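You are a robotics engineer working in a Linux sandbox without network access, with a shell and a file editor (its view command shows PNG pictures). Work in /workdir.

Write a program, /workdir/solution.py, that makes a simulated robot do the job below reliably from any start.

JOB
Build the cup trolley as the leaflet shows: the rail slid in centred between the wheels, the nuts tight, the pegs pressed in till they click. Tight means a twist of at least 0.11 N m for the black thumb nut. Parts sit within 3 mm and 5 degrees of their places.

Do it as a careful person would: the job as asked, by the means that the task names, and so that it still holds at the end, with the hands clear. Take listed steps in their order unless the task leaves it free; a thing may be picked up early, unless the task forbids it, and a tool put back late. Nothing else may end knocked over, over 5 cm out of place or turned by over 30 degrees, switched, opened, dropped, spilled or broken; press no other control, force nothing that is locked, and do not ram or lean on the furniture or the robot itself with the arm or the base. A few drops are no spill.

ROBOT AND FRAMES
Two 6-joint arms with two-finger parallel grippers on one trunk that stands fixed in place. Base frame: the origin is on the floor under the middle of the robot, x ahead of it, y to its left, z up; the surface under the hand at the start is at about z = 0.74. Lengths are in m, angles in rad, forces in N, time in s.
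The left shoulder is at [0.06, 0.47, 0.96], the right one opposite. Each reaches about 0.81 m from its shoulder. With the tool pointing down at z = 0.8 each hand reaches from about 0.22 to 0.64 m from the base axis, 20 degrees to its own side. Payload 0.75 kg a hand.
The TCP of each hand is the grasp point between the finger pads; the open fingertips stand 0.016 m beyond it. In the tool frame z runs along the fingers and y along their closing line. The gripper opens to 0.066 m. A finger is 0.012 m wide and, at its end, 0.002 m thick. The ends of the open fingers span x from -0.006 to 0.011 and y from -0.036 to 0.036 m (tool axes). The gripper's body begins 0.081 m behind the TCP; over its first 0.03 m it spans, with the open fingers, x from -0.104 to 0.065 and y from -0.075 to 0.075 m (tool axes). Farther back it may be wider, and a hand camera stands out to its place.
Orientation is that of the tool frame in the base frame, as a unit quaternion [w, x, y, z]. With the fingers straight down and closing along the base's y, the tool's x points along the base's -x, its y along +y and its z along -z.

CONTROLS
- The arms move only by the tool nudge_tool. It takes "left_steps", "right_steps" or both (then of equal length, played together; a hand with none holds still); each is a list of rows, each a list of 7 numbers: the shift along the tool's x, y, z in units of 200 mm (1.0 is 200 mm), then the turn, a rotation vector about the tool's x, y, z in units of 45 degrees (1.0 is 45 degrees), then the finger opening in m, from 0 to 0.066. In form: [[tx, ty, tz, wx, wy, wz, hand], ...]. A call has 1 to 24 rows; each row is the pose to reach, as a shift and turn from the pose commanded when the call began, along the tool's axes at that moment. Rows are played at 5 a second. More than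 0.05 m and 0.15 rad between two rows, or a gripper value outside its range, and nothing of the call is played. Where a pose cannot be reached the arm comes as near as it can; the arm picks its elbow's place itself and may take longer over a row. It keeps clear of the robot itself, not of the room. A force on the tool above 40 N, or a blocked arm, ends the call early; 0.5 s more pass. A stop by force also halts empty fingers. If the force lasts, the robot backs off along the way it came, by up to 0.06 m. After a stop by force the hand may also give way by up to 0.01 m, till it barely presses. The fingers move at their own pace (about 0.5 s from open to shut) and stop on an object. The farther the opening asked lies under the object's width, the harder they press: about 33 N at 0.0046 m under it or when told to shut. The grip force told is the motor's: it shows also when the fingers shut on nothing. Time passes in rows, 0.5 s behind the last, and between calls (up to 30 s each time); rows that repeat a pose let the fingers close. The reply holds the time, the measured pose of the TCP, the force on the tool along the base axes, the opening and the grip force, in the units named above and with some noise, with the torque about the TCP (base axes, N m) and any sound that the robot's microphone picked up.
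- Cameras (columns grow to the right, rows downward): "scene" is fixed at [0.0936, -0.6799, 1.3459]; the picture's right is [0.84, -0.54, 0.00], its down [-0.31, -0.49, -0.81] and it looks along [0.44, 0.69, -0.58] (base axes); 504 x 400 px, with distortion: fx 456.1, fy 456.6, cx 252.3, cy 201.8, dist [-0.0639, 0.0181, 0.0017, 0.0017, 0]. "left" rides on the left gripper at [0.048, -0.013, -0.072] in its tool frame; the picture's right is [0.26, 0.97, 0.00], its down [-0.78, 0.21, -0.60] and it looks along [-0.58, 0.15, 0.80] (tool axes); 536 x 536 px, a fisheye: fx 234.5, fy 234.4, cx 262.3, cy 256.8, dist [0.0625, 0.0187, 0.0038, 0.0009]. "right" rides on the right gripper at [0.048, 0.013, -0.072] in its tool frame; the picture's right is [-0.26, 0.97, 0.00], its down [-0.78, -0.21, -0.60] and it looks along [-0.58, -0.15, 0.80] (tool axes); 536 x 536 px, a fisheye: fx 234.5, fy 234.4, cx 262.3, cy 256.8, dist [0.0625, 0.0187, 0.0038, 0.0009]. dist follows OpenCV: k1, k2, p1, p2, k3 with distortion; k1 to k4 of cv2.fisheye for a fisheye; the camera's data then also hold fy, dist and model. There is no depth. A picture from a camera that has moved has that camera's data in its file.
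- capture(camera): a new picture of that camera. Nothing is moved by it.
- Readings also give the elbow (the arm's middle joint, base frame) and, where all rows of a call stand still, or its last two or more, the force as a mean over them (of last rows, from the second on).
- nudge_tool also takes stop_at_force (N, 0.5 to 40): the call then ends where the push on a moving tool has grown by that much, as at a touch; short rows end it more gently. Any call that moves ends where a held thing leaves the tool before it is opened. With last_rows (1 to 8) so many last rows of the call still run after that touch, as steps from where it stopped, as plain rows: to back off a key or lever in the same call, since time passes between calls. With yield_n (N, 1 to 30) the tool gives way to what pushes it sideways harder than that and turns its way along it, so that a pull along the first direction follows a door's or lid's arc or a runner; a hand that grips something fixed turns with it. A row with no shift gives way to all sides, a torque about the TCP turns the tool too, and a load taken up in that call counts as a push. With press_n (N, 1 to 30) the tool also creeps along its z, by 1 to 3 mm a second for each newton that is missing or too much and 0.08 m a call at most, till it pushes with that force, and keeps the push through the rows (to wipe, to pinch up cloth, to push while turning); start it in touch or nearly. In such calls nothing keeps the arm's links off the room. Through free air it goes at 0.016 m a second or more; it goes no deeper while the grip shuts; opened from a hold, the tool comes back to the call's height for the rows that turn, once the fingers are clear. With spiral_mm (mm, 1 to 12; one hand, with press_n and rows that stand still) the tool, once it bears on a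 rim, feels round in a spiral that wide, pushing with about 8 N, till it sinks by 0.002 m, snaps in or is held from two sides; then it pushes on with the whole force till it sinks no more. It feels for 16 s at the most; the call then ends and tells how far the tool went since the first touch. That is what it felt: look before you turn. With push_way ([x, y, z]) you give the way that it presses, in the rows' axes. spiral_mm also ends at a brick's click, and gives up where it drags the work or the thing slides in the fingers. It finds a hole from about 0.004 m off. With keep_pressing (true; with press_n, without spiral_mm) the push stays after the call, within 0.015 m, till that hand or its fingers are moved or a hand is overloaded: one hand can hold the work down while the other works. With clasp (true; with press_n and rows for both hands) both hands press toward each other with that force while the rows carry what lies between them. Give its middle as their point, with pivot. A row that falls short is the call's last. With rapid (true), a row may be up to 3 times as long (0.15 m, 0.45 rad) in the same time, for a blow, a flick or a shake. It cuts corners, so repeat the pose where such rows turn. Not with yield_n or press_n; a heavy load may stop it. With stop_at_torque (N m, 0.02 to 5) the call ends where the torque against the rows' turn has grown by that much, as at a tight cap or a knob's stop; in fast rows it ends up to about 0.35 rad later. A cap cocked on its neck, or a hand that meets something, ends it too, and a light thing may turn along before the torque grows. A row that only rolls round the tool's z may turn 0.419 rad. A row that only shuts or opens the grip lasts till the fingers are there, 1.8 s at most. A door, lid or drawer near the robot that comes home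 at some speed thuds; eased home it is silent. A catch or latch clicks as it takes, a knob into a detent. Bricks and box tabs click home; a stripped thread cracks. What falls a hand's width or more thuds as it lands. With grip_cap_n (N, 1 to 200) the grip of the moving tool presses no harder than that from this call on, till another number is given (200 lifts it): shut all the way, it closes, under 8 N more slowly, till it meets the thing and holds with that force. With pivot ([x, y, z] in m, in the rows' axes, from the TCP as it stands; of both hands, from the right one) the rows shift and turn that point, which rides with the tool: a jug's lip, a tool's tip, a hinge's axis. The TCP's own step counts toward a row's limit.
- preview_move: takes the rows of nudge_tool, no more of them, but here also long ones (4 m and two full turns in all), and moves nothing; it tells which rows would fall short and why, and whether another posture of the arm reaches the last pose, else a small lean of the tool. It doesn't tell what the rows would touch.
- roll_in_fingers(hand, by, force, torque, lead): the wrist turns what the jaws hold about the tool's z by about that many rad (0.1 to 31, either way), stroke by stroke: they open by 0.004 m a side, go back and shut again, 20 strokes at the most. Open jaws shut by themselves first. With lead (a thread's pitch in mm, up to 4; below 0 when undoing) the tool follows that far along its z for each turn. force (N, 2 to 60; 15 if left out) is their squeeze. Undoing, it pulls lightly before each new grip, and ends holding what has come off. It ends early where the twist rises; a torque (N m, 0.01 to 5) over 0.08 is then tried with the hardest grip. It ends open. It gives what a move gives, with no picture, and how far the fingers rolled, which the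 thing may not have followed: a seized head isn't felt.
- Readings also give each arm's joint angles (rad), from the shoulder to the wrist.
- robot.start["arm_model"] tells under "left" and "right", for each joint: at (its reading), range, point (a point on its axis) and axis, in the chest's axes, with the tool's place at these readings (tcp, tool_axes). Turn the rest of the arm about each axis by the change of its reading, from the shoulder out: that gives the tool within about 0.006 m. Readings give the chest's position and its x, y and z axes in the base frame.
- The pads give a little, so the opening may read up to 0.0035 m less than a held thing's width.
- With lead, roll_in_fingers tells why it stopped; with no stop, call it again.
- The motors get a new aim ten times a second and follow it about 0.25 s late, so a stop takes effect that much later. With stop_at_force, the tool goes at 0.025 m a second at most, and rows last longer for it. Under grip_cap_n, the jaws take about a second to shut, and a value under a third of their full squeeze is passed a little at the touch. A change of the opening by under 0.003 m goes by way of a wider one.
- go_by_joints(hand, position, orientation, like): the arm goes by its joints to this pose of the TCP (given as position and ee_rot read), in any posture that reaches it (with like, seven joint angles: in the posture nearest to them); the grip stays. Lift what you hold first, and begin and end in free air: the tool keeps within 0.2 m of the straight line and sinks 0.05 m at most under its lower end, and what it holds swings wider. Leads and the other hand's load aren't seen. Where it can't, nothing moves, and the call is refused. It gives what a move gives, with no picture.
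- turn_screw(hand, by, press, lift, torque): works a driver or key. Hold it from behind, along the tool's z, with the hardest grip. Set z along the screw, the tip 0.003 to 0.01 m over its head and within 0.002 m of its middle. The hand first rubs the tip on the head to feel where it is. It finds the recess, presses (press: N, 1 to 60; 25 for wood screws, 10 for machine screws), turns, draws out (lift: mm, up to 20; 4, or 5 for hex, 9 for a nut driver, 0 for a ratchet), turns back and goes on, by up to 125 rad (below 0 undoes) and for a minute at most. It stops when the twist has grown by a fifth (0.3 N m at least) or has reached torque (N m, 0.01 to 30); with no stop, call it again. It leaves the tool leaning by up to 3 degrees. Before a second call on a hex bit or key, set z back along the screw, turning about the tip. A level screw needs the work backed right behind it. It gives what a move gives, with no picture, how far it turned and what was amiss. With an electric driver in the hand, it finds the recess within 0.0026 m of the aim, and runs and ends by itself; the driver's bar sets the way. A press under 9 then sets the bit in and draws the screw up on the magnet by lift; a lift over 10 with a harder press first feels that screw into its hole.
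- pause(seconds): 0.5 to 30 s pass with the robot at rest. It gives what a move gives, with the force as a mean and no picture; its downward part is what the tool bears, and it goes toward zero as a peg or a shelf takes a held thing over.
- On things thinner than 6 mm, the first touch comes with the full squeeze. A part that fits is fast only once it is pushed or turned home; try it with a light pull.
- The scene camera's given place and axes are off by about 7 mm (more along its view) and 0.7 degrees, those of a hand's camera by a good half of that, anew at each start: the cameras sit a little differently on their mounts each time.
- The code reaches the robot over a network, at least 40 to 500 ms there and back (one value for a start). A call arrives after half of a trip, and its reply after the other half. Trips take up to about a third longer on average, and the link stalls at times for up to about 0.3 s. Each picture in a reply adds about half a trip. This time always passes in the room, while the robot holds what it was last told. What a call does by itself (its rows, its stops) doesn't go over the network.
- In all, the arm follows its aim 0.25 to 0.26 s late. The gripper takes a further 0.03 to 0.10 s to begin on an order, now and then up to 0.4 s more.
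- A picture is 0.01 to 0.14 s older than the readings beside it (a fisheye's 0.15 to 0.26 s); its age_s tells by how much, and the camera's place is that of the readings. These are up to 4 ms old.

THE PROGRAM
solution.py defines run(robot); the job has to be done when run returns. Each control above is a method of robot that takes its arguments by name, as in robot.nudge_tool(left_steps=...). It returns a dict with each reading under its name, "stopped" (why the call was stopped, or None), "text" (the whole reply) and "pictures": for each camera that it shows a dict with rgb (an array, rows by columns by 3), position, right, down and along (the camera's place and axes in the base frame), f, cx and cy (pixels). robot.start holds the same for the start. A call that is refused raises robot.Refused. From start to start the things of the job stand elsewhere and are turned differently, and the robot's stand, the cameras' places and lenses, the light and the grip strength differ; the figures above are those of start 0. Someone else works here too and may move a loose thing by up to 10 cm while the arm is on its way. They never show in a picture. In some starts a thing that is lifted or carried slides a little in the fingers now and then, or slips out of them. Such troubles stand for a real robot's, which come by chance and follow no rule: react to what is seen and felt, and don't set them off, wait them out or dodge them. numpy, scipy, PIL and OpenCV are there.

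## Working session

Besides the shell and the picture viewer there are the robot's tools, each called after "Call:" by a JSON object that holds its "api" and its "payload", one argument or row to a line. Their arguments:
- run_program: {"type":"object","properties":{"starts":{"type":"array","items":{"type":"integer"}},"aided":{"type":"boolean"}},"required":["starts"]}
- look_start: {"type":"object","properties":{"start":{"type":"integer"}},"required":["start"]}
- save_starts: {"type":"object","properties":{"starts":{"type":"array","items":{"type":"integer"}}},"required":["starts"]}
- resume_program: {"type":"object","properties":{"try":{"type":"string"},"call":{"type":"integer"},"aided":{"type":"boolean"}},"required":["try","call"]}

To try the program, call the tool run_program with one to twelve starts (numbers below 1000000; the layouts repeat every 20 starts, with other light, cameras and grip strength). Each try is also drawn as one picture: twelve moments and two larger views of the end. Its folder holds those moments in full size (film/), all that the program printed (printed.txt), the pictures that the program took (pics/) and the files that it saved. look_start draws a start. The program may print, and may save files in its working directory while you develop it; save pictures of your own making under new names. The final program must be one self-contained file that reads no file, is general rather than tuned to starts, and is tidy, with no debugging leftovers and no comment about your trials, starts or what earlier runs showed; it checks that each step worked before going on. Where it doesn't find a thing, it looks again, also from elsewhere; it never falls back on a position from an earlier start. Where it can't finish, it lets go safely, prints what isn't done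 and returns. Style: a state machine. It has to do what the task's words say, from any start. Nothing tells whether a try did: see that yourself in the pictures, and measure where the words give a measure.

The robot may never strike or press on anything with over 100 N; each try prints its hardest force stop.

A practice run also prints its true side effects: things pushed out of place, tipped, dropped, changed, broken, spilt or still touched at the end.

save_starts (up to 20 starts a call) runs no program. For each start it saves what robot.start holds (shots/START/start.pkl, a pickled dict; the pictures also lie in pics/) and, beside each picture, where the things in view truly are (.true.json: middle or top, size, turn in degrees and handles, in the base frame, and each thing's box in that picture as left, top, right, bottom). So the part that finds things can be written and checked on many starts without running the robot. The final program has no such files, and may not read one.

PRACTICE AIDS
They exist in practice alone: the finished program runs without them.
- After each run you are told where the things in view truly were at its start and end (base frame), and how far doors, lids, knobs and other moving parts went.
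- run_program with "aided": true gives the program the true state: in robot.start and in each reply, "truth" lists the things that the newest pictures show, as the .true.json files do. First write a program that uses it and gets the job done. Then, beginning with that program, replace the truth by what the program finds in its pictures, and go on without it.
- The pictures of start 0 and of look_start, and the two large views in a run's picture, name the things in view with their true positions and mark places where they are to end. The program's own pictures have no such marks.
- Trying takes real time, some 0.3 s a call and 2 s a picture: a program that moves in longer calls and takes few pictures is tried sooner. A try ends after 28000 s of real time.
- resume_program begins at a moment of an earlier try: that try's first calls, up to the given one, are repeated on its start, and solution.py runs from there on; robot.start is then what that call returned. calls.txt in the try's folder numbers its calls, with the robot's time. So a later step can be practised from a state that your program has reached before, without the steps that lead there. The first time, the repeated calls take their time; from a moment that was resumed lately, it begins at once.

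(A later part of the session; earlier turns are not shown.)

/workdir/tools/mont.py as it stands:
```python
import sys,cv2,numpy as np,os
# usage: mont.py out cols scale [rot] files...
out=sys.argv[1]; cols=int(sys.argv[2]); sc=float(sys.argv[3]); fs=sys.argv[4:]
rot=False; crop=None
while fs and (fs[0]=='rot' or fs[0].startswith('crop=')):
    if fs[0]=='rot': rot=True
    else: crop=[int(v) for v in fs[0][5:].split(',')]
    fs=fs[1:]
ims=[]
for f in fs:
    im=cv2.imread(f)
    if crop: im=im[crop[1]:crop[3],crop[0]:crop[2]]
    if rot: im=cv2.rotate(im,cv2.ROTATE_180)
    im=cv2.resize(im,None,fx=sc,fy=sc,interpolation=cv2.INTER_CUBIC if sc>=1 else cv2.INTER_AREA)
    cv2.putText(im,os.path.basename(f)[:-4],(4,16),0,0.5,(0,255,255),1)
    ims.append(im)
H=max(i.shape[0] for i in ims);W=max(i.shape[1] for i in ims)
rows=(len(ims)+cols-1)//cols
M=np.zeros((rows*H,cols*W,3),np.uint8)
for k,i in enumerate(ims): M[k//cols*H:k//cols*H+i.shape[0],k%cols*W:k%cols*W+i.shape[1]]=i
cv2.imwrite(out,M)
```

Call:
{"api": "run_program", "payload": {
  "starts": [40,41,43,44,26,27,28,29],
  "aided": true
}}

```text
start 40: the program ran to its end; ended at 1554 s after 881 calls; force stops 0; side effects: none; picture: runs/025_start40/film.png
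truly, at the start (base frame, m): black axle plate middle [0.455, 0.02, 0.768], turned -63.0 degrees; aluminium spacer middle [0.573, -0.302, 0.744], turned 63.0 degrees; white rail wheel middle [0.477, -0.13, 0.748], turned -95.0 degrees; aluminium spacer middle [0.345, -0.047, 0.744], turned -141.0 degrees; white rail wheel middle [0.624, -0.092, 0.748], turned -89.0 degrees; aluminium spacer middle [0.31, -0.085, 0.744], turned -102.0 degrees; white rail wheel middle [0.591, -0.217, 0.748], turned -59.0 degrees; aluminium spacer middle [0.536, -0.095, 0.744], turned -109.0 degrees; white rail wheel middle [0.504, -0.19, 0.748], turned -113.0 degrees; slotted aluminium rail middle [0.328, -0.228, 0.75], turned -78.0 degrees; blue trolley deck middle [0.58, 0.231, 0.752], turned -102.0 degrees; cork cup pad middle [0.581, 0.055, 0.748], turned 52.0 degrees; black thumb nut middle [0.435, 0.347, 0.747], turned -118.0 degrees; black thumb nut middle [0.442, 0.263, 0.747], turned 164.0 degrees; black thumb nut middle [0.475, 0.184, 0.747], turned -32.0 degrees; black thumb nut middle [0.354, 0.077, 0.747], turned -83.0 degrees
truly, at the end (base frame, m): black axle plate middle [0.336, 0.099, 0.768], turned -88.0 degrees; white rail wheel middle [0.36, 0.156, 0.769], turned -133.0 degrees; aluminium spacer middle [0.313, 0.043, 0.756], turned -143.0 degrees; white rail wheel middle [0.365, 0.045, 0.769], turned 101.0 degrees; white rail wheel middle [0.313, 0.042, 0.769], turned 11.0 degrees; aluminium spacer middle [0.365, 0.045, 0.756], turned -106.0 degrees; white rail wheel middle [0.308, 0.154, 0.769], turned 83.0 degrees; slotted aluminium rail middle [0.336, 0.1, 0.768], turned -88.0 degrees; blue trolley deck middle [0.336, 0.099, 0.79], turned -87.0 degrees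; cork cup pad middle [0.337, 0.098, 0.799], turned 38.0 degrees; black thumb nut middle [0.36, 0.156, 0.797], turned -38.0 degrees; black thumb nut middle [0.313, 0.042, 0.797], turned -123.0 degrees; black thumb nut middle [0.364, 0.044, 0.797], turned 50.0 degrees; black thumb nut middle [0.308, 0.154, 0.797], turned 28.0 degrees; yellow cup peg middle [0.377, 0.101, 0.81], turned -7.0 degrees; yellow cup peg middle [0.318, 0.062, 0.81], turned -121.0 degrees
done [] cpu 86 wall 2813

start 41: the program ran to its end; ended at 1893 s after 1020 calls; force stops 0; side effects: none; picture: runs/025_start41/film.png
truly, at the start (base frame, m): black axle plate middle [0.55, -0.051, 0.768], turned 23.0 degrees; aluminium spacer middle [0.593, -0.157, 0.744], turned 112.0 degrees; white rail wheel middle [0.515, -0.209, 0.748], turned -87.0 degrees; aluminium spacer middle [0.377, -0.039, 0.744], turned 55.0 degrees; white rail wheel middle [0.544, -0.261, 0.748], turned -90.0 degrees; aluminium spacer middle [0.482, -0.376, 0.744], turned 120.0 degrees; white rail wheel middle [0.596, -0.331, 0.748], turned 67.0 degrees; aluminium spacer middle [0.502, -0.155, 0.744], turned -37.0 degrees; white rail wheel middle [0.601, -0.215, 0.748], turned -77.0 degrees; slotted aluminium rail middle [0.378, -0.294, 0.75], turned -122.0 degrees; blue trolley deck middle [0.56, 0.205, 0.752], turned -101.0 degrees; cork cup pad middle [0.398, 0.036, 0.748], turned -115.0 degrees; black thumb nut middle [0.442, 0.206, 0.747], turned -103.0 degrees; black thumb nut middle [0.548, 0.058, 0.747], turned -70.0 degrees; black thumb nut middle [0.326, 0.059, 0.747], turned -54.0 degrees; black thumb nut middle [0.493, 0.088, 0.747], turned -76.0 degrees
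truly, at the end (base frame, m): black axle plate middle [0.338, 0.03, 0.768], turned 83.0 degrees; aluminium spacer middle [0.357, -0.029, 0.756], turned 145.0 degrees; white rail wheel middle [0.358, -0.029, 0.769], turned 102.0 degrees; white rail wheel middle [0.306, -0.023, 0.769], turned 56.0 degrees; white rail wheel middle [0.319, 0.088, 0.769], turned -178.0 degrees; aluminium spacer middle [0.306, -0.023, 0.756], turned -25.0 degrees; white rail wheel middle [0.37, 0.082, 0.769], turned -88.0 degrees; slotted aluminium rail middle [0.338, 0.03, 0.768], turned -97.0 degrees; blue trolley deck middle [0.338, 0.029, 0.79], turned -97.0 degrees; cork cup pad middle [0.338, 0.029, 0.799], turned -120.0 degrees; black thumb nut middle [0.319, 0.088, 0.797], turned -18.0 degrees; black thumb nut middle [0.357, -0.029, 0.797], turned 24.0 degrees; black thumb nut middle [0.37, 0.082, 0.797], turned 62.0 degrees; black thumb nut middle [0.306, -0.023, 0.797], turned 6.0 degrees; yellow cup peg middle [0.321, 0.069, 0.811], turned -112.0 degrees; yellow cup peg middle [0.314, -0.003, 0.811], turned -120.0 degrees
done [] cpu 94 wall 3618

start 43: the program ran to its end; ended at 766 s after 427 calls; force stops 0; side effects: none; picture: runs/025_start43/film.png
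truly, at the start (base frame, m): black axle plate middle [0.494, 0.004, 0.768], turned -86.0 degrees; aluminium spacer middle [0.453, -0.111, 0.744], turned 146.0 degrees; white rail wheel middle [0.46, -0.163, 0.748], turned -81.0 degrees; aluminium spacer middle [0.378, -0.321, 0.744], turned -46.0 degrees; white rail wheel middle [0.479, -0.235, 0.748], turned -84.0 degrees; aluminium spacer middle [0.343, -0.227, 0.744], turned 129.0 degrees; white rail wheel middle [0.449, -0.324, 0.748], turned -118.0 degrees; aluminium spacer middle [0.362, 0.028, 0.744], turned -19.0 degrees; white rail wheel middle [0.543, -0.227, 0.748], turned -125.0 degrees; slotted aluminium rail middle [0.389, -0.15, 0.75], turned -93.0 degrees; blue trolley deck middle [0.517, 0.272, 0.752], turned 164.0 degrees; cork cup pad middle [0.267, -0.142, 0.748], turned 49.0 degrees; black thumb nut middle [0.404, 0.236, 0.747], turned -77.0 degrees; black thumb nut middle [0.291, 0.096, 0.747], turned -125.0 degrees; black thumb nut middle [0.299, 0.149, 0.747], turned -129.0 degrees; black thumb nut middle [0.434, 0.118, 0.747], turned -33.0 degrees
truly, at the end (base frame, m): black axle plate middle [0.437, 0.127, 0.768], turned -121.0 degrees; aluminium spacer middle [0.386, 0.092, 0.756], turned 84.0 degrees; white rail wheel middle [0.386, 0.092, 0.769], turned 24.0 degrees; white rail wheel middle [0.443, 0.188, 0.769], turned -43.0 degrees; aluminium spacer middle [0.431, 0.066, 0.756], turned 161.0 degrees; white rail wheel middle [0.431, 0.065, 0.769], turned -164.0 degrees; slotted aluminium rail middle [0.416, -0.126, 0.75], turned -110.0 degrees; blue trolley deck middle [0.517, 0.272, 0.752], turned 164.0 degrees; cork cup pad middle [0.267, -0.142, 0.748], turned 49.0 degrees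; black thumb nut middle [0.404, 0.236, 0.747], turned -77.0 degrees; black thumb nut middle [0.291, 0.096, 0.747], turned -125.0 degrees; black thumb nut middle [0.299, 0.149, 0.747], turned -129.0 degrees; black thumb nut middle [0.295, 0.02, 0.747], turned -47.0 degrees; yellow cup peg middle [0.352, 0.265, 0.774], turned -100.0 degrees; yellow cup peg middle [0.346, 0.233, 0.774], turned -100.0 degrees; yellow cup peg middle [0.34, 0.202, 0.774], turned -100.0 degrees
 cost {move.cost:.1f} tilt {move.tilt/DEG:.0f} head {(move.heading-bearing(move.hand,part.xy))/DEG:.0f}'); return _th(self,part,move)
                                                                                   ~~~~~~~~~^~~~
TypeError: unsupported operand type(s) for /: 'NoneType' and 'float'

clear ['rail'] cpu 82 wall 1164

start 44: the program ran to its end; ended at 1930 s after 1082 calls; force stops 0; side effects: cc peg1 is still touched; picture: runs/025_start44/film.png
truly, at the start (base frame, m): black axle plate middle [0.531, -0.06, 0.768], turned -173.0 degrees; aluminium spacer middle [0.469, -0.407, 0.744], turned -45.0 degrees; white rail wheel middle [0.488, -0.21, 0.748], turned -118.0 degrees; aluminium spacer middle [0.431, -0.209, 0.744], turned 119.0 degrees; white rail wheel middle [0.566, -0.162, 0.748], turned -89.0 degrees; aluminium spacer middle [0.634, -0.404, 0.744], turned 176.0 degrees; white rail wheel middle [0.556, -0.322, 0.748], turned -66.0 degrees; aluminium spacer middle [0.622, -0.242, 0.744], turned 137.0 degrees; white rail wheel middle [0.623, -0.172, 0.748], turned -112.0 degrees; slotted aluminium rail middle [0.332, -0.289, 0.75], turned -119.0 degrees; blue trolley deck middle [0.557, 0.162, 0.752], turned 83.0 degrees; cork cup pad middle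 [0.303, -0.025, 0.748], turned -113.0 degrees; black thumb nut middle [0.402, 0.178, 0.747], turned -71.0 degrees; black thumb nut middle [0.391, 0.076, 0.747], turned -73.0 degrees; black thumb nut middle [0.44, 0.105, 0.747], turned -101.0 degrees; black thumb nut middle [0.474, 0.04, 0.747], turned -168.0 degrees
truly, at the end (base frame, m): black axle plate middle [0.33, -0.068, 0.768], turned -94.0 degrees; white rail wheel middle [0.308, -0.011, 0.769], turned -87.0 degrees; white rail wheel middle [0.3, -0.122, 0.769], turned -49.0 degrees; aluminium spacer middle [0.352, -0.126, 0.756], turned -73.0 degrees; white rail wheel middle [0.36, -0.014, 0.769], turned -74.0 degrees; aluminium spacer middle [0.301, -0.122, 0.756], turned -180.0 degrees; white rail wheel middle [0.352, -0.126, 0.769], turned 157.0 degrees; slotted aluminium rail middle [0.33, -0.067, 0.768], turned -94.0 degrees; blue trolley deck middle [0.33, -0.069, 0.79], turned 86.0 degrees; cork cup pad middle [0.33, -0.069, 0.799], turned -104.0 degrees; black thumb nut middle [0.352, -0.126, 0.797], turned 121.0 degrees; black thumb nut middle [0.36, -0.014, 0.797], turned 12.0 degrees; black thumb nut middle [0.308, -0.011, 0.797], turned -7.0 degrees; black thumb nut middle [0.301, -0.122, 0.797], turned -62.0 degrees; yellow cup peg middle [0.39, 0.064, 0.746], turned -103.0 degrees; yellow cup peg middle [0.352, -0.036, 0.82], turned -145.0 degrees
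recover ['pegs', 'recover', 'pegs', 'pegs', 'pegs'] cpu 135 wall 3753

start 26: the program ran to its end; ended at 613 s after 337 calls; force stops 0; side effects: none; picture: runs/025_start26/film.png
truly, at the start (base frame, m): black axle plate middle [0.516, -0.093, 0.768], turned -102.0 degrees; aluminium spacer middle [0.399, -0.165, 0.744], turned -112.0 degrees; white rail wheel middle [0.517, -0.214, 0.748], turned -79.0 degrees; aluminium spacer middle [0.401, -0.122, 0.744], turned -112.0 degrees; white rail wheel middle [0.511, -0.272, 0.748], turned -82.0 degrees; aluminium spacer middle [0.355, -0.158, 0.744], turned 94.0 degrees; white rail wheel middle [0.493, -0.364, 0.748], turned -60.0 degrees; aluminium spacer middle [0.312, -0.108, 0.744], turned 59.0 degrees; white rail wheel middle [0.62, -0.216, 0.748], turned -79.0 degrees; slotted aluminium rail middle [0.376, -0.324, 0.75], turned -98.0 degrees; blue trolley deck middle [0.563, 0.164, 0.752], turned -80.0 degrees; cork cup pad middle [0.403, -0.05, 0.748], turned 27.0 degrees; black thumb nut middle [0.419, 0.175, 0.747], turned -82.0 degrees; black thumb nut middle [0.396, 0.12, 0.747], turned 137.0 degrees; black thumb nut middle [0.414, 0.074, 0.747], turned -76.0 degrees; black thumb nut middle [0.459, 0.093, 0.747], turned 114.0 degrees
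truly, at the end (base frame, m): black axle plate middle [0.352, -0.071, 0.768], turned -64.0 degrees; aluminium spacer middle [0.351, -0.009, 0.756], turned -97.0 degrees; white rail wheel middle [0.35, -0.009, 0.769], turned -64.0 degrees; white rail wheel middle [0.353, -0.132, 0.769], turned -65.0 degrees; aluminium spacer middle [0.304, -0.032, 0.756], turned 105.0 degrees; white rail wheel middle [0.304, -0.032, 0.769], turned -16.0 degrees; aluminium spacer middle [0.4, -0.11, 0.756], turned 3.0 degrees; white rail wheel middle [0.4, -0.11, 0.769], turned -48.0 degrees; slotted aluminium rail middle [0.354, -0.233, 0.75], turned -72.0 degrees; blue trolley deck middle [0.563, 0.164, 0.752], turned -80.0 degrees; cork cup pad middle [0.576, -0.304, 0.748], turned -17.0 degrees; black thumb nut middle [0.419, 0.175, 0.747], turned -82.0 degrees; black thumb nut middle [0.396, 0.12, 0.747], turned 137.0 degrees; black thumb nut middle [0.414, 0.074, 0.747], turned -76.0 degrees; black thumb nut middle [0.459, 0.093, 0.747], turned 114.0 degrees; yellow cup peg middle [0.319, 0.106, 0.774], turned -72.0 degrees
e_costs
    points = hand_points(opening_for(kind) if opening is None else opening)
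                         ~~~~~~~~~~~^^^^^^
  File "/workdir/src/plan.py", line 17, in opening_for
    return min(OPEN, (GRIPS[kind][0] + 2 * GRIPS[kind][1]) * MM)
                      ~~~~~^^^^^^
KeyError: 'holder'

clear ['rail'] cpu 80 wall 876

start 27: the program ran to its end; ended at 1603 s after 911 calls; force stops 0; side effects: none; picture: runs/025_start27/film.png
truly, at the start (base frame, m): black axle plate middle [0.478, 0.053, 0.768], turned 171.0 degrees; aluminium spacer middle [0.359, 0.081, 0.744], turned 58.0 degrees; white rail wheel middle [0.491, -0.073, 0.748], turned -54.0 degrees; aluminium spacer middle [0.598, -0.069, 0.744], turned -24.0 degrees; white rail wheel middle [0.537, -0.178, 0.748], turned -90.0 degrees; aluminium spacer middle [0.357, 0.0, 0.744], turned -33.0 degrees; white rail wheel middle [0.584, -0.277, 0.748], turned 75.0 degrees; aluminium spacer middle [0.345, -0.053, 0.744], turned -158.0 degrees; white rail wheel middle [0.609, -0.2, 0.748], turned -142.0 degrees; slotted aluminium rail middle [0.397, -0.195, 0.75], turned 100.0 degrees; blue trolley deck middle [0.568, 0.235, 0.752], turned 98.0 degrees; cork cup pad middle [0.316, 0.29, 0.748], turned 163.0 degrees; black thumb nut middle [0.437, 0.341, 0.747], turned -123.0 degrees; black thumb nut middle [0.382, 0.282, 0.747], turned -51.0 degrees; black thumb nut middle [0.438, 0.191, 0.747], turned -122.0 degrees; black thumb nut middle [0.419, 0.143, 0.747], turned -110.0 degrees
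truly, at the end (base frame, m): black axle plate middle [0.356, 0.028, 0.768], turned -110.0 degrees; white rail wheel middle [0.312, -0.016, 0.769], turned -65.0 degrees; aluminium spacer middle [0.361, -0.033, 0.756], turned 2.0 degrees; aluminium spacer middle [0.312, -0.016, 0.756], turned -65.0 degrees; white rail wheel middle [0.361, -0.034, 0.769], turned -173.0 degrees; slotted aluminium rail middle [0.355, 0.026, 0.768], turned 70.0 degrees; blue trolley deck middle [0.356, 0.027, 0.79], turned 70.0 degrees; cork cup pad middle [0.356, 0.027, 0.799], turned 133.0 degrees; black thumb nut middle [0.351, 0.089, 0.797], turned -49.0 degrees; black thumb nut middle [0.399, 0.072, 0.797], turned 23.0 degrees; black thumb nut middle [0.312, -0.016, 0.797], turned -43.0 degrees; black thumb nut middle [0.361, -0.034, 0.797], turned 69.0 degrees; yellow cup peg middle [0.387, 0.054, 0.811], turned -176.0 degrees; yellow cup peg middle [0.318, 0.041, 0.81], turned -16.0 degrees; yellow cup peg middle [0.363, -0.015, 0.81], turned -108.0 degrees; chrome chamber top middle [0.357, 0.515, 0.747], turned -90.0 degrees
done [] cpu 95 wall 2854

start 28: the program ran to its end; ended at 869 s after 355 calls; force stops 0; side effects: none; picture: runs/025_start28/film.png
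truly, at the start (base frame, m): black axle plate middle [0.478, -0.096, 0.768], turned -90.0 degrees; aluminium spacer middle [0.557, -0.099, 0.744], turned -82.0 degrees; white rail wheel middle [0.568, -0.178, 0.748], turned -113.0 degrees; aluminium spacer middle [0.443, 0.012, 0.744], turned 57.0 degrees; white rail wheel middle [0.468, -0.319, 0.748], turned -87.0 degrees; aluminium spacer middle [0.293, -0.165, 0.744], turned 108.0 degrees; white rail wheel middle [0.529, -0.361, 0.748], turned -100.0 degrees; aluminium spacer middle [0.574, -0.281, 0.744], turned 84.0 degrees; white rail wheel middle [0.671, -0.167, 0.748], turned -88.0 degrees; slotted aluminium rail middle [0.335, -0.298, 0.75], turned -122.0 degrees; blue trolley deck middle [0.563, 0.125, 0.752], turned 5.0 degrees; cork cup pad middle [0.33, -0.095, 0.748], turned 40.0 degrees; black thumb nut middle [0.335, 0.219, 0.747], turned -120.0 degrees; black thumb nut middle [0.394, 0.155, 0.747], turned -105.0 degrees; black thumb nut middle [0.552, -0.011, 0.747], turned -92.0 degrees; black thumb nut middle [0.348, -0.024, 0.747], turned -110.0 degrees
truly, at the end (base frame, m): black axle plate middle [0.339, -0.083, 0.768], turned -81.0 degrees; aluminium spacer middle [0.323, -0.142, 0.756], turned -57.0 degrees; white rail wheel middle [0.568, -0.178, 0.748], turned -113.0 degrees; aluminium spacer middle [0.355, -0.023, 0.756], turned 27.0 degrees; white rail wheel middle [0.468, -0.319, 0.748], turned -87.0 degrees; aluminium spacer middle [0.304, -0.032, 0.756], turned 139.0 degrees; white rail wheel middle [0.529, -0.361, 0.748], turned -100.0 degrees; aluminium spacer middle [0.322, -0.069, 0.756], turned 132.0 degrees; white rail wheel middle [0.671, -0.167, 0.748], turned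 -88.0 degrees; slotted aluminium rail middle [0.335, -0.298, 0.75], turned -122.0 degrees; blue trolley deck middle [0.563, 0.125, 0.752], turned 5.0 degrees; cork cup pad middle [0.431, 0.1, 0.748], turned 39.0 degrees; black thumb nut middle [0.335, 0.219, 0.747], turned -120.0 degrees; black thumb nut middle [0.552, -0.011, 0.747], turned -92.0 degrees; black thumb nut middle [0.495, -0.221, 0.747], turned -138.0 degrees; yellow cup peg middle [0.346, 0.092, 0.774], turned -66.0 degrees
recover ['spacers', 'spacers', 'spacers', 'spacers', 'spacers'] cpu 184 wall 1076

start 29: the program ran to its end; ended at 677 s after 317 calls; force stops 0; side effects: cup trolley leaflet is still touched; picture: runs/025_start29/film.png
truly, at the start (base frame, m): black axle plate middle [0.443, -0.059, 0.768], turned 171.0 degrees; aluminium spacer middle [0.416, -0.321, 0.744], turned 73.0 degrees; white rail wheel middle [0.383, -0.221, 0.748], turned -68.0 degrees; aluminium spacer middle [0.275, -0.112, 0.744], turned 45.0 degrees; white rail wheel middle [0.452, -0.148, 0.748], turned -87.0 degrees; aluminium spacer middle [0.408, -0.367, 0.744], turned -99.0 degrees; white rail wheel middle [0.454, -0.213, 0.748], turned -62.0 degrees; aluminium spacer middle [0.564, -0.294, 0.744], turned -67.0 degrees; white rail wheel middle [0.585, -0.199, 0.748], turned -94.0 degrees; slotted aluminium rail middle [0.288, -0.26, 0.75], turned -88.0 degrees; blue trolley deck middle [0.523, 0.141, 0.752], turned -90.0 degrees; cork cup pad middle [0.258, -0.017, 0.748], turned -119.0 degrees; black thumb nut middle [0.395, 0.297, 0.747], turned -99.0 degrees; black thumb nut middle [0.284, 0.081, 0.747], turned -73.0 degrees; black thumb nut middle [0.328, 0.038,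 0.747], turned -77.0 degrees; black thumb nut middle [0.328, 0.109, 0.747], turned -141.0 degrees
truly, at the end (base frame, m): black axle plate middle [0.381, 0.016, 0.768], turned -111.0 degrees; white rail wheel middle [0.383, -0.221, 0.748], turned -68.0 degrees; white rail wheel middle [0.452, -0.148, 0.748], turned -87.0 degrees; white rail wheel middle [0.454, -0.213, 0.748], turned -62.0 degrees; white rail wheel middle [0.585, -0.199, 0.748], turned -94.0 degrees; slotted aluminium rail middle [0.288, -0.26, 0.75], turned -88.0 degrees; blue trolley deck middle [0.574, 0.185, 0.752], turned -90.0 degrees; cork cup pad middle [0.258, -0.017, 0.748], turned -119.0 degrees; black thumb nut middle [0.395, 0.297, 0.747], turned -99.0 degrees; black thumb nut middle [0.284, 0.081, 0.747], turned -73.0 degrees; black thumb nut middle [0.255, 0.141, 0.747], turned -76.0 degrees; yellow cup peg middle [0.338, 0.257, 0.774], turned -96.0 degrees; yellow cup peg middle [0.335, 0.225, 0.774], turned -96.0 degrees; yellow cup peg middle [0.331, 0.193, 0.774], turned -96.0 degrees; trolley leaflet middle [0.747, -0.115, 0.873], turned -93.0 degrees; chrome chamber top middle [0.307, 0.465, 0.747], turned -90.0 degrees
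recover ['spacers', 'spacers', 'spacers', 'spacers', 'spacers'] cpu 155 wall 928
```

```bash
cd /workdir; sort -k2 -n mem.log | tail -2; cat > tools/lg.sh <<'E'
#!/bin/bash
grep -v "^  T" /workdir/runs/$1/log.txt | grep -v "^ L[0-9]* . [a-z]* 0.[6-9][0-9] \[[-0. 1-9]*\]\( held 0.[5-9].*\)\?$" | cut -c1-${2:-170}
E
chmod +x tools/lg.sh; for s in 40 41 27 43 44 26 28 29; do echo "--- $s"; grep -n "STOPPED\|REFUSED\|^[a-z_]*: \|lost\|missing" runs/025_start$s/log.txt | cut -c1-150 | head -30; done
```

```text
bash: line 27: setsid: command not found
--- 40
--- 41
--- 27
--- 43
168:   lost track [ -5.7 -55.8 145.4  -2.2   1.7   4.7]
169:   lost track [ -1.2 -51.5 133.9  -2.7   7.    6.4]
170:   lost track [ -1.  -53.9 149.9  -3.8   2.3   4. ]
171:   lost track [ -2.1 -55.7 154.    0.4   0.5  -1.8]
173:   lost track [  -0.3 -119.1  283.6   -0.3  -20.1   13.2]
174:   lost track [  -0.3 -115.5  221.5   -1.1   27.9  -10.2]
175:   lost track [   0.  -116.9  260.2    5.   -17.7   -4.9]
176:   lost track [   2.  -119.1  253.    -4.    -0.    -2.2]
178:rail: the trolley isn't where it was
181:   lost track [-2.5 13.3 67.9  0.4 -6.2  9.2]
--- 44
350:pegs: the peg doesn't click in
354:recover: the peg isn't where it was put
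399:pegs: the peg isn't where it was
428:pegs: the peg isn't where it was
517:pegs: the peg doesn't click in
--- 26
162:rail: the rail isn't where it was
--- 28
49:   lost track [ -1.9 -96.  253.5   0.7   0.1  -1.2]
50:   lost track [  3.  -71.  238.1  -3.8  -4.1   0. ]
51:   lost track [ -0.7 -66.7 235.2   6.   10.3   2.8]
52:   lost track [  0.9 -75.8 264.   -1.5 -10.    0.2]
54:   lost track [ -0.9 -69.1 238.5   0.2   8.4   1.3]
55:   lost track [ -0.3 -64.9 230.4  -4.    9.5  -0.8]
56:   lost track [ -0.4 -72.5 272.5   1.7 -18.6  -0.4]
57:   lost track [ -1.1 -69.9 240.6   2.    8.2  -1.4]
59:   lost track [  1.4 -71.8 268.3   1.5  -8.3   2. ]
60:   lost track [ -0.7 -68.9 240.5  -2.3   3.8  -1.9]
61:   lost track [ -0.2 -73.  256.2  -0.8  -6.   -0.9]
62:   lost track [  0.  -77.8 270.   -1.   -7.8   1.2]
63:   lost track [ -0.  -99.9 225.9   3.9  11.5   3.6]
65:   lost track [   0.3 -107.8  262.9   -1.7   -7.9   -2. ]
66:   lost track [  0.5 -99.8 226.4  -1.1  13.   -2.9]
67:   lost track [   0.8 -103.5  250.    -0.     0.9    3.3]
68:   lost track [  -0.9 -108.1  261.     3.1   -7.9    3.3]
70:   lost track [   2.  -102.8  260.5   -2.5   -6.2   -3.3]
71:   lost track [ -2.9 -97.6 228.9   0.3  10.8  -4.1]
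72:   lost track [   4.6 -106.8  269.6   -2.1  -12.4    5.1]
73:   lost track [ -1.8 -99.7 232.5   1.7   7.3   2.9]
75:   lost track [  -1.4 -100.9  249.1    2.7    3.4   -1.3]
76:   lost track [ -0.5 -98.5 237.9  -0.8   6.4  -4.9]
77:   lost track [  -0.1 -102.6  264.6   -1.8   -9.5    3.9]
78:   lost track [ -0.1 -93.  233.4  -1.2  13.2  -3.8]
82:   lost track [  0.3  -1.  108.9   1.7 -26.6   1.9]
85:   lost track [  -0.5 -115.2  193.4   -4.4   29.3   -0.7]
89:   lost track [   1.1 -118.9  256.2    2.    -3.1    2.9]
91:   lost track [-0.3 21.  94.1  0.1 -5.8 -2. ]
94:   lost track [   0.7 -123.5  276.8    0.6  -14.3   -1.4]
--- 29
58:spacers: the spacer isn't on its seat
63:   lost track [ 2.9 41.7 -9.5  1.1  4.9  5.5]
64:missing ['spacer']
65:missing ['spacer']
66:   lost track [ -1.2  15.5 235.7   3.3   8.1   1. ]
67:   lost track [ -0.3  -3.1 267.8  -1.5  -5.2  -1.5]
96:spacers: no way to bring the spacer
107:spacers: no way to bring the spacer
118:spacers: no way to bring the spacer
123:missing ['spacer']
132:spacers: the spacer isn't where it was
```

```bash
cd /workdir; (nohup tools/memlog.sh > mem.log 2>&1 &); tools/lg.sh 025_start28 | head -64 | grep -v "lost track" ; grep "^  T" runs/025_start28/log.txt | head -12 | cut -c1-250
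```

```text
== 20 clear t 33
 take nut [353.8 -21.5] right cost 0.0 tilt 0 head 3
== 32 clear t 82
 take spacer [ 299. -164.] right cost 0.0 tilt 0 head -7
== 44 clear t 106
 take pad [335.5 -93.2] left cost 2.0 tilt 18 head 364
== 57 clear t 136
== 57 set_plate t 136
 take plate [484.  -93.9] right cost 0.4 tilt 0 head 48
== 67 clear t 159
== 67 set_plate t 159
== 67 spacers t 159
 take spacer [ 441.3 -259.4] right cost 2.6 tilt 0 head 1
   sunk 5.1 [-0.7 -0.3]
   down [0.1 1.4 3.4]
   seat 1.00 0.0
== 93 spacers t 207
 take spacer [ 580.4 -279.7] right cost 2.6 tilt 0 head -5
 L98 r spacer 0.50 [-1.4  1.  -0. ]
   sunk 1.4 [-26.8 -37. ]
   sunk 3.5 [-29.1 -41.1]
   down [-24.5 -33.3  21.7]
   seat 0.37 17.0
   down [-25.1 -35.1  18.1]
   seat 0.34 16.0
   down [-23.9 -33.3  23.9]
   seat 0.37 16.0
spacers: the spacer isn't on its seat
== 156 recover t 347
== 158 survey t 351
missing ['spacer']
== 194 clear t 442
== 194 set_plate t 442
  T plate[478,-96,28]y-90t0 spacer[557,-99,4]y-82t0
  T plate[478,-96,28]y-90t0 spacer[557,-99,4]y-82t0
  T plate[478,-96,28]y-90t0 spacer[557,-99,4]y-82t0
  T plate[478,-96,28]y-90t0 spacer[557,-99,4]y-82t0
  T plate[478,-96,28]y-90t0 spacer[557,-99,4]y-82t0
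  T plate[339,-84,28]y-81t0
  T plate[339,-84,28]y-81t0
  T plate[339,-84,28]y-81t0
  T plate[339,-83,28]y-81t0 spacer[305,-31,16]y138t0
  T plate[339,-83,28]y-81t0 spacer[305,-31,16]y138t0 spacer[322,-69,16]y131t0
  T plate[339,-83,28]y-81t0 spacer[305,-31,16]y138t0 spacer[322,-69,16]y131t0
  T plate[339,-83,28]y-81t0 spacer[305,-31,16]y138t0 spacer[322,-69,16]y131t0
```

```bash
cd /workdir; tools/lg.sh 025_start43 230 | tail -42 | grep -v "lost track"; echo; tools/lg.sh 025_start26 | tail -32 | head -16
```

```text
 take rail [ 393.5 -151.7] right cost 0.9 tilt 10 head 43
   pair [-0.8 -0.4] [ 0.1  0.2  3.2  5.3 -3.3  4.1]
 L367 r plate 0.56 [10.1 14.2  3.2] held 0.82 [-0.5  0.2 -1.4 -0.   0.3 -0.1] w19.4 T plate[446,124,28]y-111t0 rail[424,67,28]y-111t1 deck[517,272,12]y164t0
   pair [10.1 14.2] [-13.7 -13.1   2.1 -14.6   2.9 -54.3]
 L369 r plate 0.56 [2.2 2.5 0.7] held 0.82 [-0.   0.  -0.1  0.   0.  -0. ] w19.4 T plate[446,124,28]y-111t0 rail[422,59,29]y-108t0 deck[517,272,12]y164t0
   pair [-0.7 -0.6] [ -4.2 -10.4   2.5  -1.7  16.1  -1.9]
   pair [1.1 3.6] [-14.9 -40.6   0.3  25.3  21.3  -5.9]
 L392 r plate 0.70 [-1.7  1.  -1.8] held 0.44 [-2.4 -0.9  3.6 -0.   3.2  1.1] w19.5 T plate[449,126,28]y-110t0 rail[407,20,28]y-112t4 deck[517,272,12]y164t0
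 L397 r plate 0.40 [ 1.7  3.3 -0.1] held 0.83 [  2.5   0.7  -8.3  -0.  -10.6  -0.7] w19.4 T plate[446,127,28]y-113t0 rail[411,41,26]y-110t4 deck[517,272,12]y164t0
 L402 r plate 0.00 [-3.9 -3.5  3. ] held 0.84 [ 4.  -0.1 -2.2  0.  -5.4  0.4] w19.5 T plate[439,127,28]y-119t0 rail[384,6,33]y-111t4 deck[517,272,12]y164t0
rail: the trolley isn't where it was
== 402 recover t 716
== 409 survey t 731
== 427 clear t 766
Traceback (most recent call last):
  File "/workdir/tools/dbg.py", line 52, in play
    H.step(); save(H,H.state)
    ~~~~~~^^
  File "/workdir/src/job.py", line 20, in step
    self.state = getattr(self, self.state)()
                 ~~~~~~~~~~~~~~~~~~~~~~~~~^^
  File "/workdir/src/job.py", line 148, in clear
    self.shift(part, move)
    ~~~~~~~~~~^^^^^^^^^^^^
  File "/workdir/src/hands.py", line 177, in shift
    self.put(self.pick(part, move), move.goal)
             ~~~~~~~~~^^^^^^^^^^^^
  File "/workdir/src/hands.py", line 145, in pick
    arm = self.take_hold(part, move)
  File "/workdir/tools/dbg.py", line 44, in take_hold
    print(f' take {part.kind} {part.xy*1e3} {move.hand} cost {move.cost:.1f} tilt {move.tilt/DEG:.0f} head {(move.heading-bearing(move.hand,part.xy))/DEG:.0f}'); return _th(self,part,move)
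                                                                                   ~~~~~~~~~^~~~
TypeError: unsupported operand type(s) for /: 'NoneType' and 'float'

   down [-0.3 -1.5  2.4]
   seat 0.85 -1.0
== 317 wheels t 575
== 317 rail t 575
 take rail [ 380.5 -322. ] right cost 0.9 tilt 0 head 58
 L319 r rail 0.00 [-6.8 12.1  7.8]
rail: the rail isn't where it was
== 319 recover t 580
== 320 survey t 582
== 337 clear t 613
Traceback (most recent call last):
  File "/workdir/tools/dbg.py", line 52, in play
    H.step(); save(H,H.state)
    ~~~~~~^^
  File "/workdir/src/job.py", line 20, in step
    self.state = getattr(self, self.state)()
```

```bash
cd /workdir; sed -n 1,140p runs/025_start29/log.txt | cut -c1-200 | grep -v "^ L[0-9]* . [a-z]* 0.[6-9][0-9] \[[-0. 1-9]*\]\( held 0.[5-9].*\)\?$"
```

```text
== 20 clear t 29
  T plate[443,-59,28]y171t0
 take nut [331.   34.8] left cost 0.0 tilt 0 head 358
 L22 l nut 1.00 [ 0.6 -0.3  0. ]
== 31 clear t 67
  T plate[443,-59,28]y171t0
== 31 set_plate t 67
  T plate[443,-59,28]y171t0
 take plate [446.5 -63.1] right cost 0.3 tilt 0 head -56
== 42 clear t 89
  T plate[386,19,28]y-115t0
== 42 set_plate t 89
  T plate[386,19,28]y-115t0
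== 42 spacers t 89
  T plate[386,19,28]y-115t0
 take spacer [ 278.2 -114.9] left cost 4.7 tilt 18 head 355
   sunk 4.0 [-0.5  0.7]
   down [-0.5  0.6  2.3]
   seat 1.00 -0.5
== 64 spacers t 127
  T plate[386,19,28]y-114t0 spacer[385,81,16]y67t0
 take spacer [ 566.4 -300.8] right cost 6.3 tilt 18 head -3
   sunk -0.2 [0.2 0.1]
   sunk 9.6 [-1.9 -2.5]
   down [-0.6 -0.1  2.2]
   seat 0.93 -0.5
== 89 spacers t 173
  T plate[388,21,28]y-114t0 spacer[387,82,16]y68t0 spacer[434,62,16]y-23t0
 take spacer [ 418.1 -326.4] right cost 2.6 tilt 0 head 8
 L118 r plate 0.84 [-0.  -0.1  0. ] held 0.35 [ 2.6 -0.2 -0.2 -0.   0.  -0. ] w15.4
 L123 r plate 0.85 [-0. -0.  0.] held 0.39 [-1.5 -0.2 -0.3 -0.   0.  -0. ] w15.4
   sunk 17.1 [-2.4 -4.4]
   down [-0.9 -2.   2.8]
   seat 0.19 2.0
spacers: the spacer isn't on its seat
== 132 recover t 234
  T plate[388,21,28]y-113t0 spacer[342,-18,53]y153t54 spacer[386,82,16]y68t0 spacer[433,62,16]y-22t0
== 133 survey t 236
  T plate[388,21,28]y-113t0 spacer[342,-18,53]y153t54 spacer[386,82,16]y68t0 spacer[433,62,16]y-22t0
   lost track [ 2.9 41.7 -9.5  1.1  4.9  5.5]
missing ['spacer']
missing ['spacer']
   lost track [ -1.2  15.5 235.7   3.3   8.1   1. ]
   lost track [ -0.3  -3.1 267.8  -1.5  -5.2  -1.5]
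== 187 clear t 366
  T plate[388,21,28]y-113t0 spacer[342,-18,53]y153t54 spacer[386,82,16]y68t0 spacer[433,62,16]y-22t0
 take deck [528.3 136.4] left cost 0.7 tilt 10 head 365
== 199 clear t 405
  T plate[388,21,28]y-113t0 spacer[342,-18,53]y153t54 spacer[386,82,16]y68t0 spacer[433,62,16]y-22t0
== 199 set_plate t 405
  T plate[388,21,28]y-113t0 spacer[342,-18,53]y153t54 spacer[386,82,16]y68t0 spacer[433,62,16]y-22t0
== 199 spacers t 405
  T plate[388,21,28]y-113t0 spacer[342,-18,53]y153t54 spacer[386,82,16]y68t0 spacer[433,62,16]y-22t0
 take spacer [ 409.  -372.3] right cost 2.6 tilt 0 head -1
 L207 r spacer 0.47 [ 0.4 -1.7  0. ]
   sunk 11.5 [-0.3 -1.3]
   down [-0.2 -1.1  5.8]
   seat 0.86 8.5
   down [-1.6 -3.1 -1.1]
   seat 0.40 -1.0
== 242 spacers t 471
  T plate[381,16,28]y-111t0 spacer[337,-26,16]y-178t0 spacer[378,77,16]y69t0 spacer[337,-27,25]y-47t0 spacer[426,59,16]y-20t0
spacers: no way to bring the spacer
== 242 recover t 471
  T plate[381,16,28]y-111t0 spacer[337,-26,16]y-178t0 spacer[378,77,16]y69t0 spacer[337,-27,25]y-47t0 spacer[426,59,16]y-20t0
== 243 survey t 477
  T plate[381,16,28]y-111t0 spacer[337,-26,16]y-178t0 spacer[378,77,16]y69t0 spacer[337,-27,25]y-47t0 spacer[426,59,16]y-20t0
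== 260 clear t 507
  T plate[381,16,28]y-111t0 spacer[337,-26,16]y-178t0 spacer[378,77,16]y69t0 spacer[337,-27,25]y-47t0 spacer[426,59,16]y-20t0
== 260 set_plate t 507
  T plate[381,16,28]y-111t0 spacer[337,-26,16]y-178t0 spacer[378,77,16]y69t0 spacer[337,-27,25]y-47t0 spacer[426,59,16]y-20t0
== 260 spacers t 507
  T plate[381,16,28]y-111t0 spacer[337,-26,16]y-178t0 spacer[378,77,16]y69t0 spacer[337,-27,25]y-47t0 spacer[426,59,16]y-20t0
spacers: no way to bring the spacer
== 260 recover t 507
  T plate[381,16,28]y-111t0 spacer[337,-26,16]y-178t0 spacer[378,77,16]y69t0 spacer[337,-27,25]y-47t0 spacer[426,59,16]y-20t0
== 260 survey t 507
  T plate[381,16,28]y-111t0 spacer[337,-26,16]y-178t0 spacer[378,77,16]y69t0 spacer[337,-27,25]y-47t0 spacer[426,59,16]y-20t0
== 278 clear t 555
  T plate[381,16,28]y-111t0 spacer[337,-26,16]y-178t0 spacer[378,77,16]y69t0 spacer[337,-27,25]y-47t0 spacer[426,59,16]y-20t0
== 278 set_plate t 555
  T plate[381,16,28]y-111t0 spacer[337,-26,16]y-178t0 spacer[378,77,16]y69t0 spacer[337,-27,25]y-47t0 spacer[426,59,16]y-20t0
== 278 spacers t 555
  T plate[381,16,28]y-111t0 spacer[337,-26,16]y-178t0 spacer[378,77,16]y69t0 spacer[337,-27,25]y-47t0 spacer[426,59,16]y-20t0
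spacers: no way to bring the spacer
== 278 recover t 555
  T plate[381,16,28]y-111t0 spacer[337,-26,16]y-178t0 spacer[378,77,16]y69t0 spacer[337,-27,25]y-47t0 spacer[426,59,16]y-20t0
== 278 survey t 555
  T plate[381,16,28]y-111t0 spacer[337,-26,16]y-178t0 spacer[378,77,16]y69t0 spacer[337,-27,25]y-47t0 spacer[426,59,16]y-20t0
missing ['spacer']
== 314 clear t 652
  T plate[381,16,28]y-111t0 spacer[337,-26,16]y-178t0 spacer[378,77,16]y69t0 spacer[337,-27,25]y-47t0 spacer[426,59,16]y-20t0
== 314 set_plate t 652
  T plate[381,16,28]y-111t0 spacer[337,-26,16]y-178t0 spacer[378,77,16]y69t0 spacer[337,-27,25]y-47t0 spacer[426,59,16]y-20t0
== 314 spacers t 652
  T plate[381,16,28]y-111t0 spacer[337,-26,16]y-178t0 spacer[378,77,16]y69t0 spacer[337,-27,25]y-47t0 spacer[426,59,16]y-20t0
 take spacer [ 650.8 -322.4] right cost 38.0 tilt 10 head 1
 L317 r spacer 0.00 [-4.4  2.4 -0. ]
spacers: the spacer isn't where it was
== 317 recover t 677
  T plate[381,16,28]y-111t0 spacer[337,-26,16]y-178t0 spacer[378,77,16]y69t0 spacer[337,-27,25]y-47t0 spacer[426,59,16]y-20t0
```

```bash
cd /workdir; sed -n 36,56p runs/025_start28/log.txt | cut -c1-150; echo; grep -n "L1[0-3][0-9] " runs/025_start29/log.txt | cut -c1-150; ls runs/025_start29/o_1[0-3]?.png runs/025_start28/o_9?.png runs/025_start28/o_10?.png
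```

```text
 L75 r plate 0.89 [ 0.  1. -0.] held 0.91 [ 1.1  0.2 -1.5  0.  -0.  -0. ] w15.5
 L80 r plate 0.89 [ 0.2 -0.1  0. ] held 0.91 [-0.  -0.1  0.1 -0.  -0.   0. ] w15.5
 L86 r plate 0.88 [ 0.1 -0.2 -0. ] held 0.67 [ 0.1  0.  -0.1 -0.  -0.   0. ] w15.5
   sunk 5.1 [-0.7 -0.3]
   down [0.1 1.4 3.4]
 L93 r plate 0.87 [ 0.4  0.6 -0.5]
   seat 1.00 0.0
== 93 spacers t 207
  T plate[339,-83,28]y-81t0 spacer[305,-31,16]y138t0
 take spacer [ 580.4 -279.7] right cost 2.6 tilt 0 head -5
 L95 r spacer 0.83 [0.2 0.  0. ]
 L98 r spacer 0.50 [-1.4  1.  -0. ]
 L101 r plate 0.84 [-0.3 -0.2 -0. ] held 0.91 [ -8.7  -3.2   6.2   2.8 -22.5   0. ] w15.7
   lost track [ -1.9 -96.  253.5   0.7   0.1  -1.2]
   lost track [  3.  -71.  238.1  -3.8  -4.1   0. ]
   lost track [ -0.7 -66.7 235.2   6.   10.3   2.8]
   lost track [  0.9 -75.8 264.   -1.5 -10.    0.2]
 L106 r plate 0.85 [-0.  -0.9  0.3] held 0.74 [-1.1 -0.4  1.4  0.  -0.   0. ] w15.7
   lost track [ -0.9 -69.1 238.5   0.2   8.4   1.3]
   lost track [ -0.3 -64.9 230.4  -4.    9.5  -0.8]
   lost track [ -0.4 -72.5 272.5   1.7 -18.6  -0.4]

49: L102 r plate 0.85 [-0.1 -0.   0.1] held 0.87 [ 0.1  0.1 -0.3 -0.  -0.   0. ] w15.5
50: L107 r plate 0.83 [-0.1 -0.  -0. ] held 0.87 [ 0.1  0.  -0.2 -0.  -0.   0. ] w15.5
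51: L113 r plate 0.86 [ 0.1 -0.   0. ] held 0.76 [ 0.2 -0.2  0.3  0.   0.  -0. ] w15.4
52: L118 r plate 0.84 [-0.  -0.1  0. ] held 0.35 [ 2.6 -0.2 -0.2 -0.   0.  -0. ] w15.4
53: L123 r plate 0.85 [-0. -0.  0.] held 0.39 [-1.5 -0.2 -0.3 -0.   0.  -0. ] w15.4
56: L132 r plate 0.84 [-0.2 -0.1  0.2]
runs/025_start28/o_101.png
runs/025_start28/o_106.png
runs/025_start28/o_93.png
runs/025_start28/o_95.png
runs/025_start28/o_98.png
runs/025_start29/o_102.png
runs/025_start29/o_107.png
runs/025_start29/o_113.png
runs/025_start29/o_118.png
runs/025_start29/o_123.png
runs/025_start29/o_132.png
```

```bash
cd /workdir; sed -n 262,356p runs/025_start44/log.txt | grep -v "^  T" | cut -c1-130 | awk 'NR>18' | head -80
```

```text
   sunk 3.8 [-0.8 -0.4]
   down [-0.5 -0.1 -0. ]
 L736 r plate 0.76 [ 0.3 -0.2 -0.1]
   pad 0.91 [ 0.1 -0.2  0.5]
== 736 pegs t 1268
 take peg [308.8 152.7] left cost 4.2 tilt 10 head 337
 L739 l peg 0.78 [0.5 1.1 0. ]
 L742 l peg 0.66 [ 0.5 -0.3 -0. ]
 L745 l plate 0.84 [ 1.3 -3.  -0.2] held 0.89 [ 4.9 -0.7 -2.1  0.5  4.1 -0. ] w10.5
 L750 l plate 0.83 [ 0.1  0.1 -0.1] held 0.91 [ 0.1 -0.2 -0.7  0.2 -0.7 -0. ] w10.5
 L755 l plate 0.84 [-0.1 -0.   0. ] held 0.89 [-0.1 -0.1 -0.3 -0.  -0.6  0. ] w10.5
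   sunk -1.1 [ 0.9 -2.6]
   sunk -0.7 [ 0.5 -1.5]
   sunk -0.4 [-0.  -0.7]
   press 5 [ 0.6 -1.7 42.4] []
   press 7 [ 1.4 -2.4 42.2] []
   press 9 [ 1.4 -2.  42.2] []
   press 11 [ 1.  -1.6 42.1] []
   press 13 [ 0.5 -1.1 41.8] []
   press 16 [ 0.4 -1.3 40.7] []
 L766 l plate 0.84 [ 0.   0.2 -0. ] held 0.91 [-0.4  0.1 -1.5  0.1  1.  -0. ] w10.5
 L771 l plate 0.82 [ 0. -0.  0.] held 0.94 [ 0.  -0.1 -0.4  0.  -0.5 -0. ] w10.5
 L776 l plate 0.83 [-0.1 -0.  -0. ] held 0.95 [ 0.  -0.  -0.3 -0.  -0.3  0. ] w10.5
   sunk -1.5 [ 0.6 -1.1]
   sunk -1.6 [ 0.9 -2.3]
   sunk -1.9 [1.3 0.8]
   press 5 [ 1.5 -0.5 43.4] []
   press 7 [ 1.5 -1.  43.3] []
   press 9 [ 1.4 -1.4 43.3] []
   press 11 [ 1.5 -1.9 43.3] []
   press 13 [ 1.4 -2.3 43.3] []
   press 16 [ 1.2 -2.2 43.4] []
 L791 l plate 0.82 [ 0.  -0.1 -0. ] held 0.89 [-0.  -0.1 -0.3  0.1 -0.4 -0. ] w10.5
 L796 l plate 0.84 [0. 0. 0.] held 0.89 [ 0.  -0.1 -0.3  0.  -0.4 -0. ] w10.5
 L799 l plate 0.84 [-0. -0.  0.] held 0.89 [ 0.  -0.  -0.1 -0.  -0.1  0. ] w10.5
   sunk -2.0 [ 0.7 -1.1]
   sunk -2.0 [ 0.4 -2.7]
   sunk -2.1 [0.5 1.4]
   press 5 [ 1.1 -0.  43.9] []
   press 7 [ 0.7 -1.7 43.7] []
   press 9 [ 0.6 -1.9 43.6] []
   press 11 [ 0.4 -1.9 43.7] []
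   press 13 [ 0.5 -2.1 43.6] []
   press 16 [ 0.4 -2.2 43.5] []
 L812 l plate 0.83 [ 0. -0. -0.] held 0.89 [-0.1  0.  -0.   0.  -0.2 -0. ] w10.5
 L817 l plate 0.83 [-0.  0. -0.] held 0.91 [ 0.1 -0.   0.   0.   0.2 -0. ] w10.5
 L818 l plate 0.83 [ 0.  0. -0.] held 0.91 [0.  0.  0.  0.  0.1 0. ] w10.5
   sunk -2.0 [ 0.2 -1.1]
   sunk -2.0 [ 0.4 -0.9]
   sunk -2.0 [ 0.1 -0.7]
   press 5 [ 0.2 -1.  44. ] []
   press 7 [ 0.4 -1.4 43.9] []
   press 9 [ 0.6 -1.8 43.7] []
   press 11 [ 0.6 -2.1 43.6] []
   press 13 [ 0.5 -2.6 43.7] []
   press 16 [ 0.4 -2.7 43.8] []
 L829 l plate 0.83 [0.1 0.  0. ] held 0.89 [-0.1  0.  -0.2 -0.1 -0.3  0. ] w10.5
 L833 l plate 0.83 [-0. -0.  0.] held 0.88 [-0.1  0.   0.  -0.  -0.1  0. ] w10.5
   sunk -1.9 [ 0.6 -1.7]
   sunk -2.0 [ 0.5 -1.9]
   sunk -1.8 [ 0.6 -1.6]
   press 5 [ 0.6 -1.9 43.9] []
   press 7 [ 0.6 -1.9 43.9] []
   press 9 [ 0.7 -2.1 43.8] []
   press 11 [ 0.6 -2.3 43.7] []
   press 13 [ 0.6 -2.4 43.7] []
   press 16 [-0.3 -1.7 40.4] []
pegs: the peg doesn't click in
== 846 recover t 1460
 L852 l peg 0.00 [-11.9   3.1   0. ]
recover: the peg isn't where it was put
== 852 recover t 1471
```

```bash
cd /workdir; python tools/mont.py v/a.png 4 0.5 runs/025_start28/o_{95,98,101,106}.png runs/025_start29/o_{113,118,123,132}.png runs/025_start44/o_{745,755,791,833}.png
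```

```text
(no output)
```

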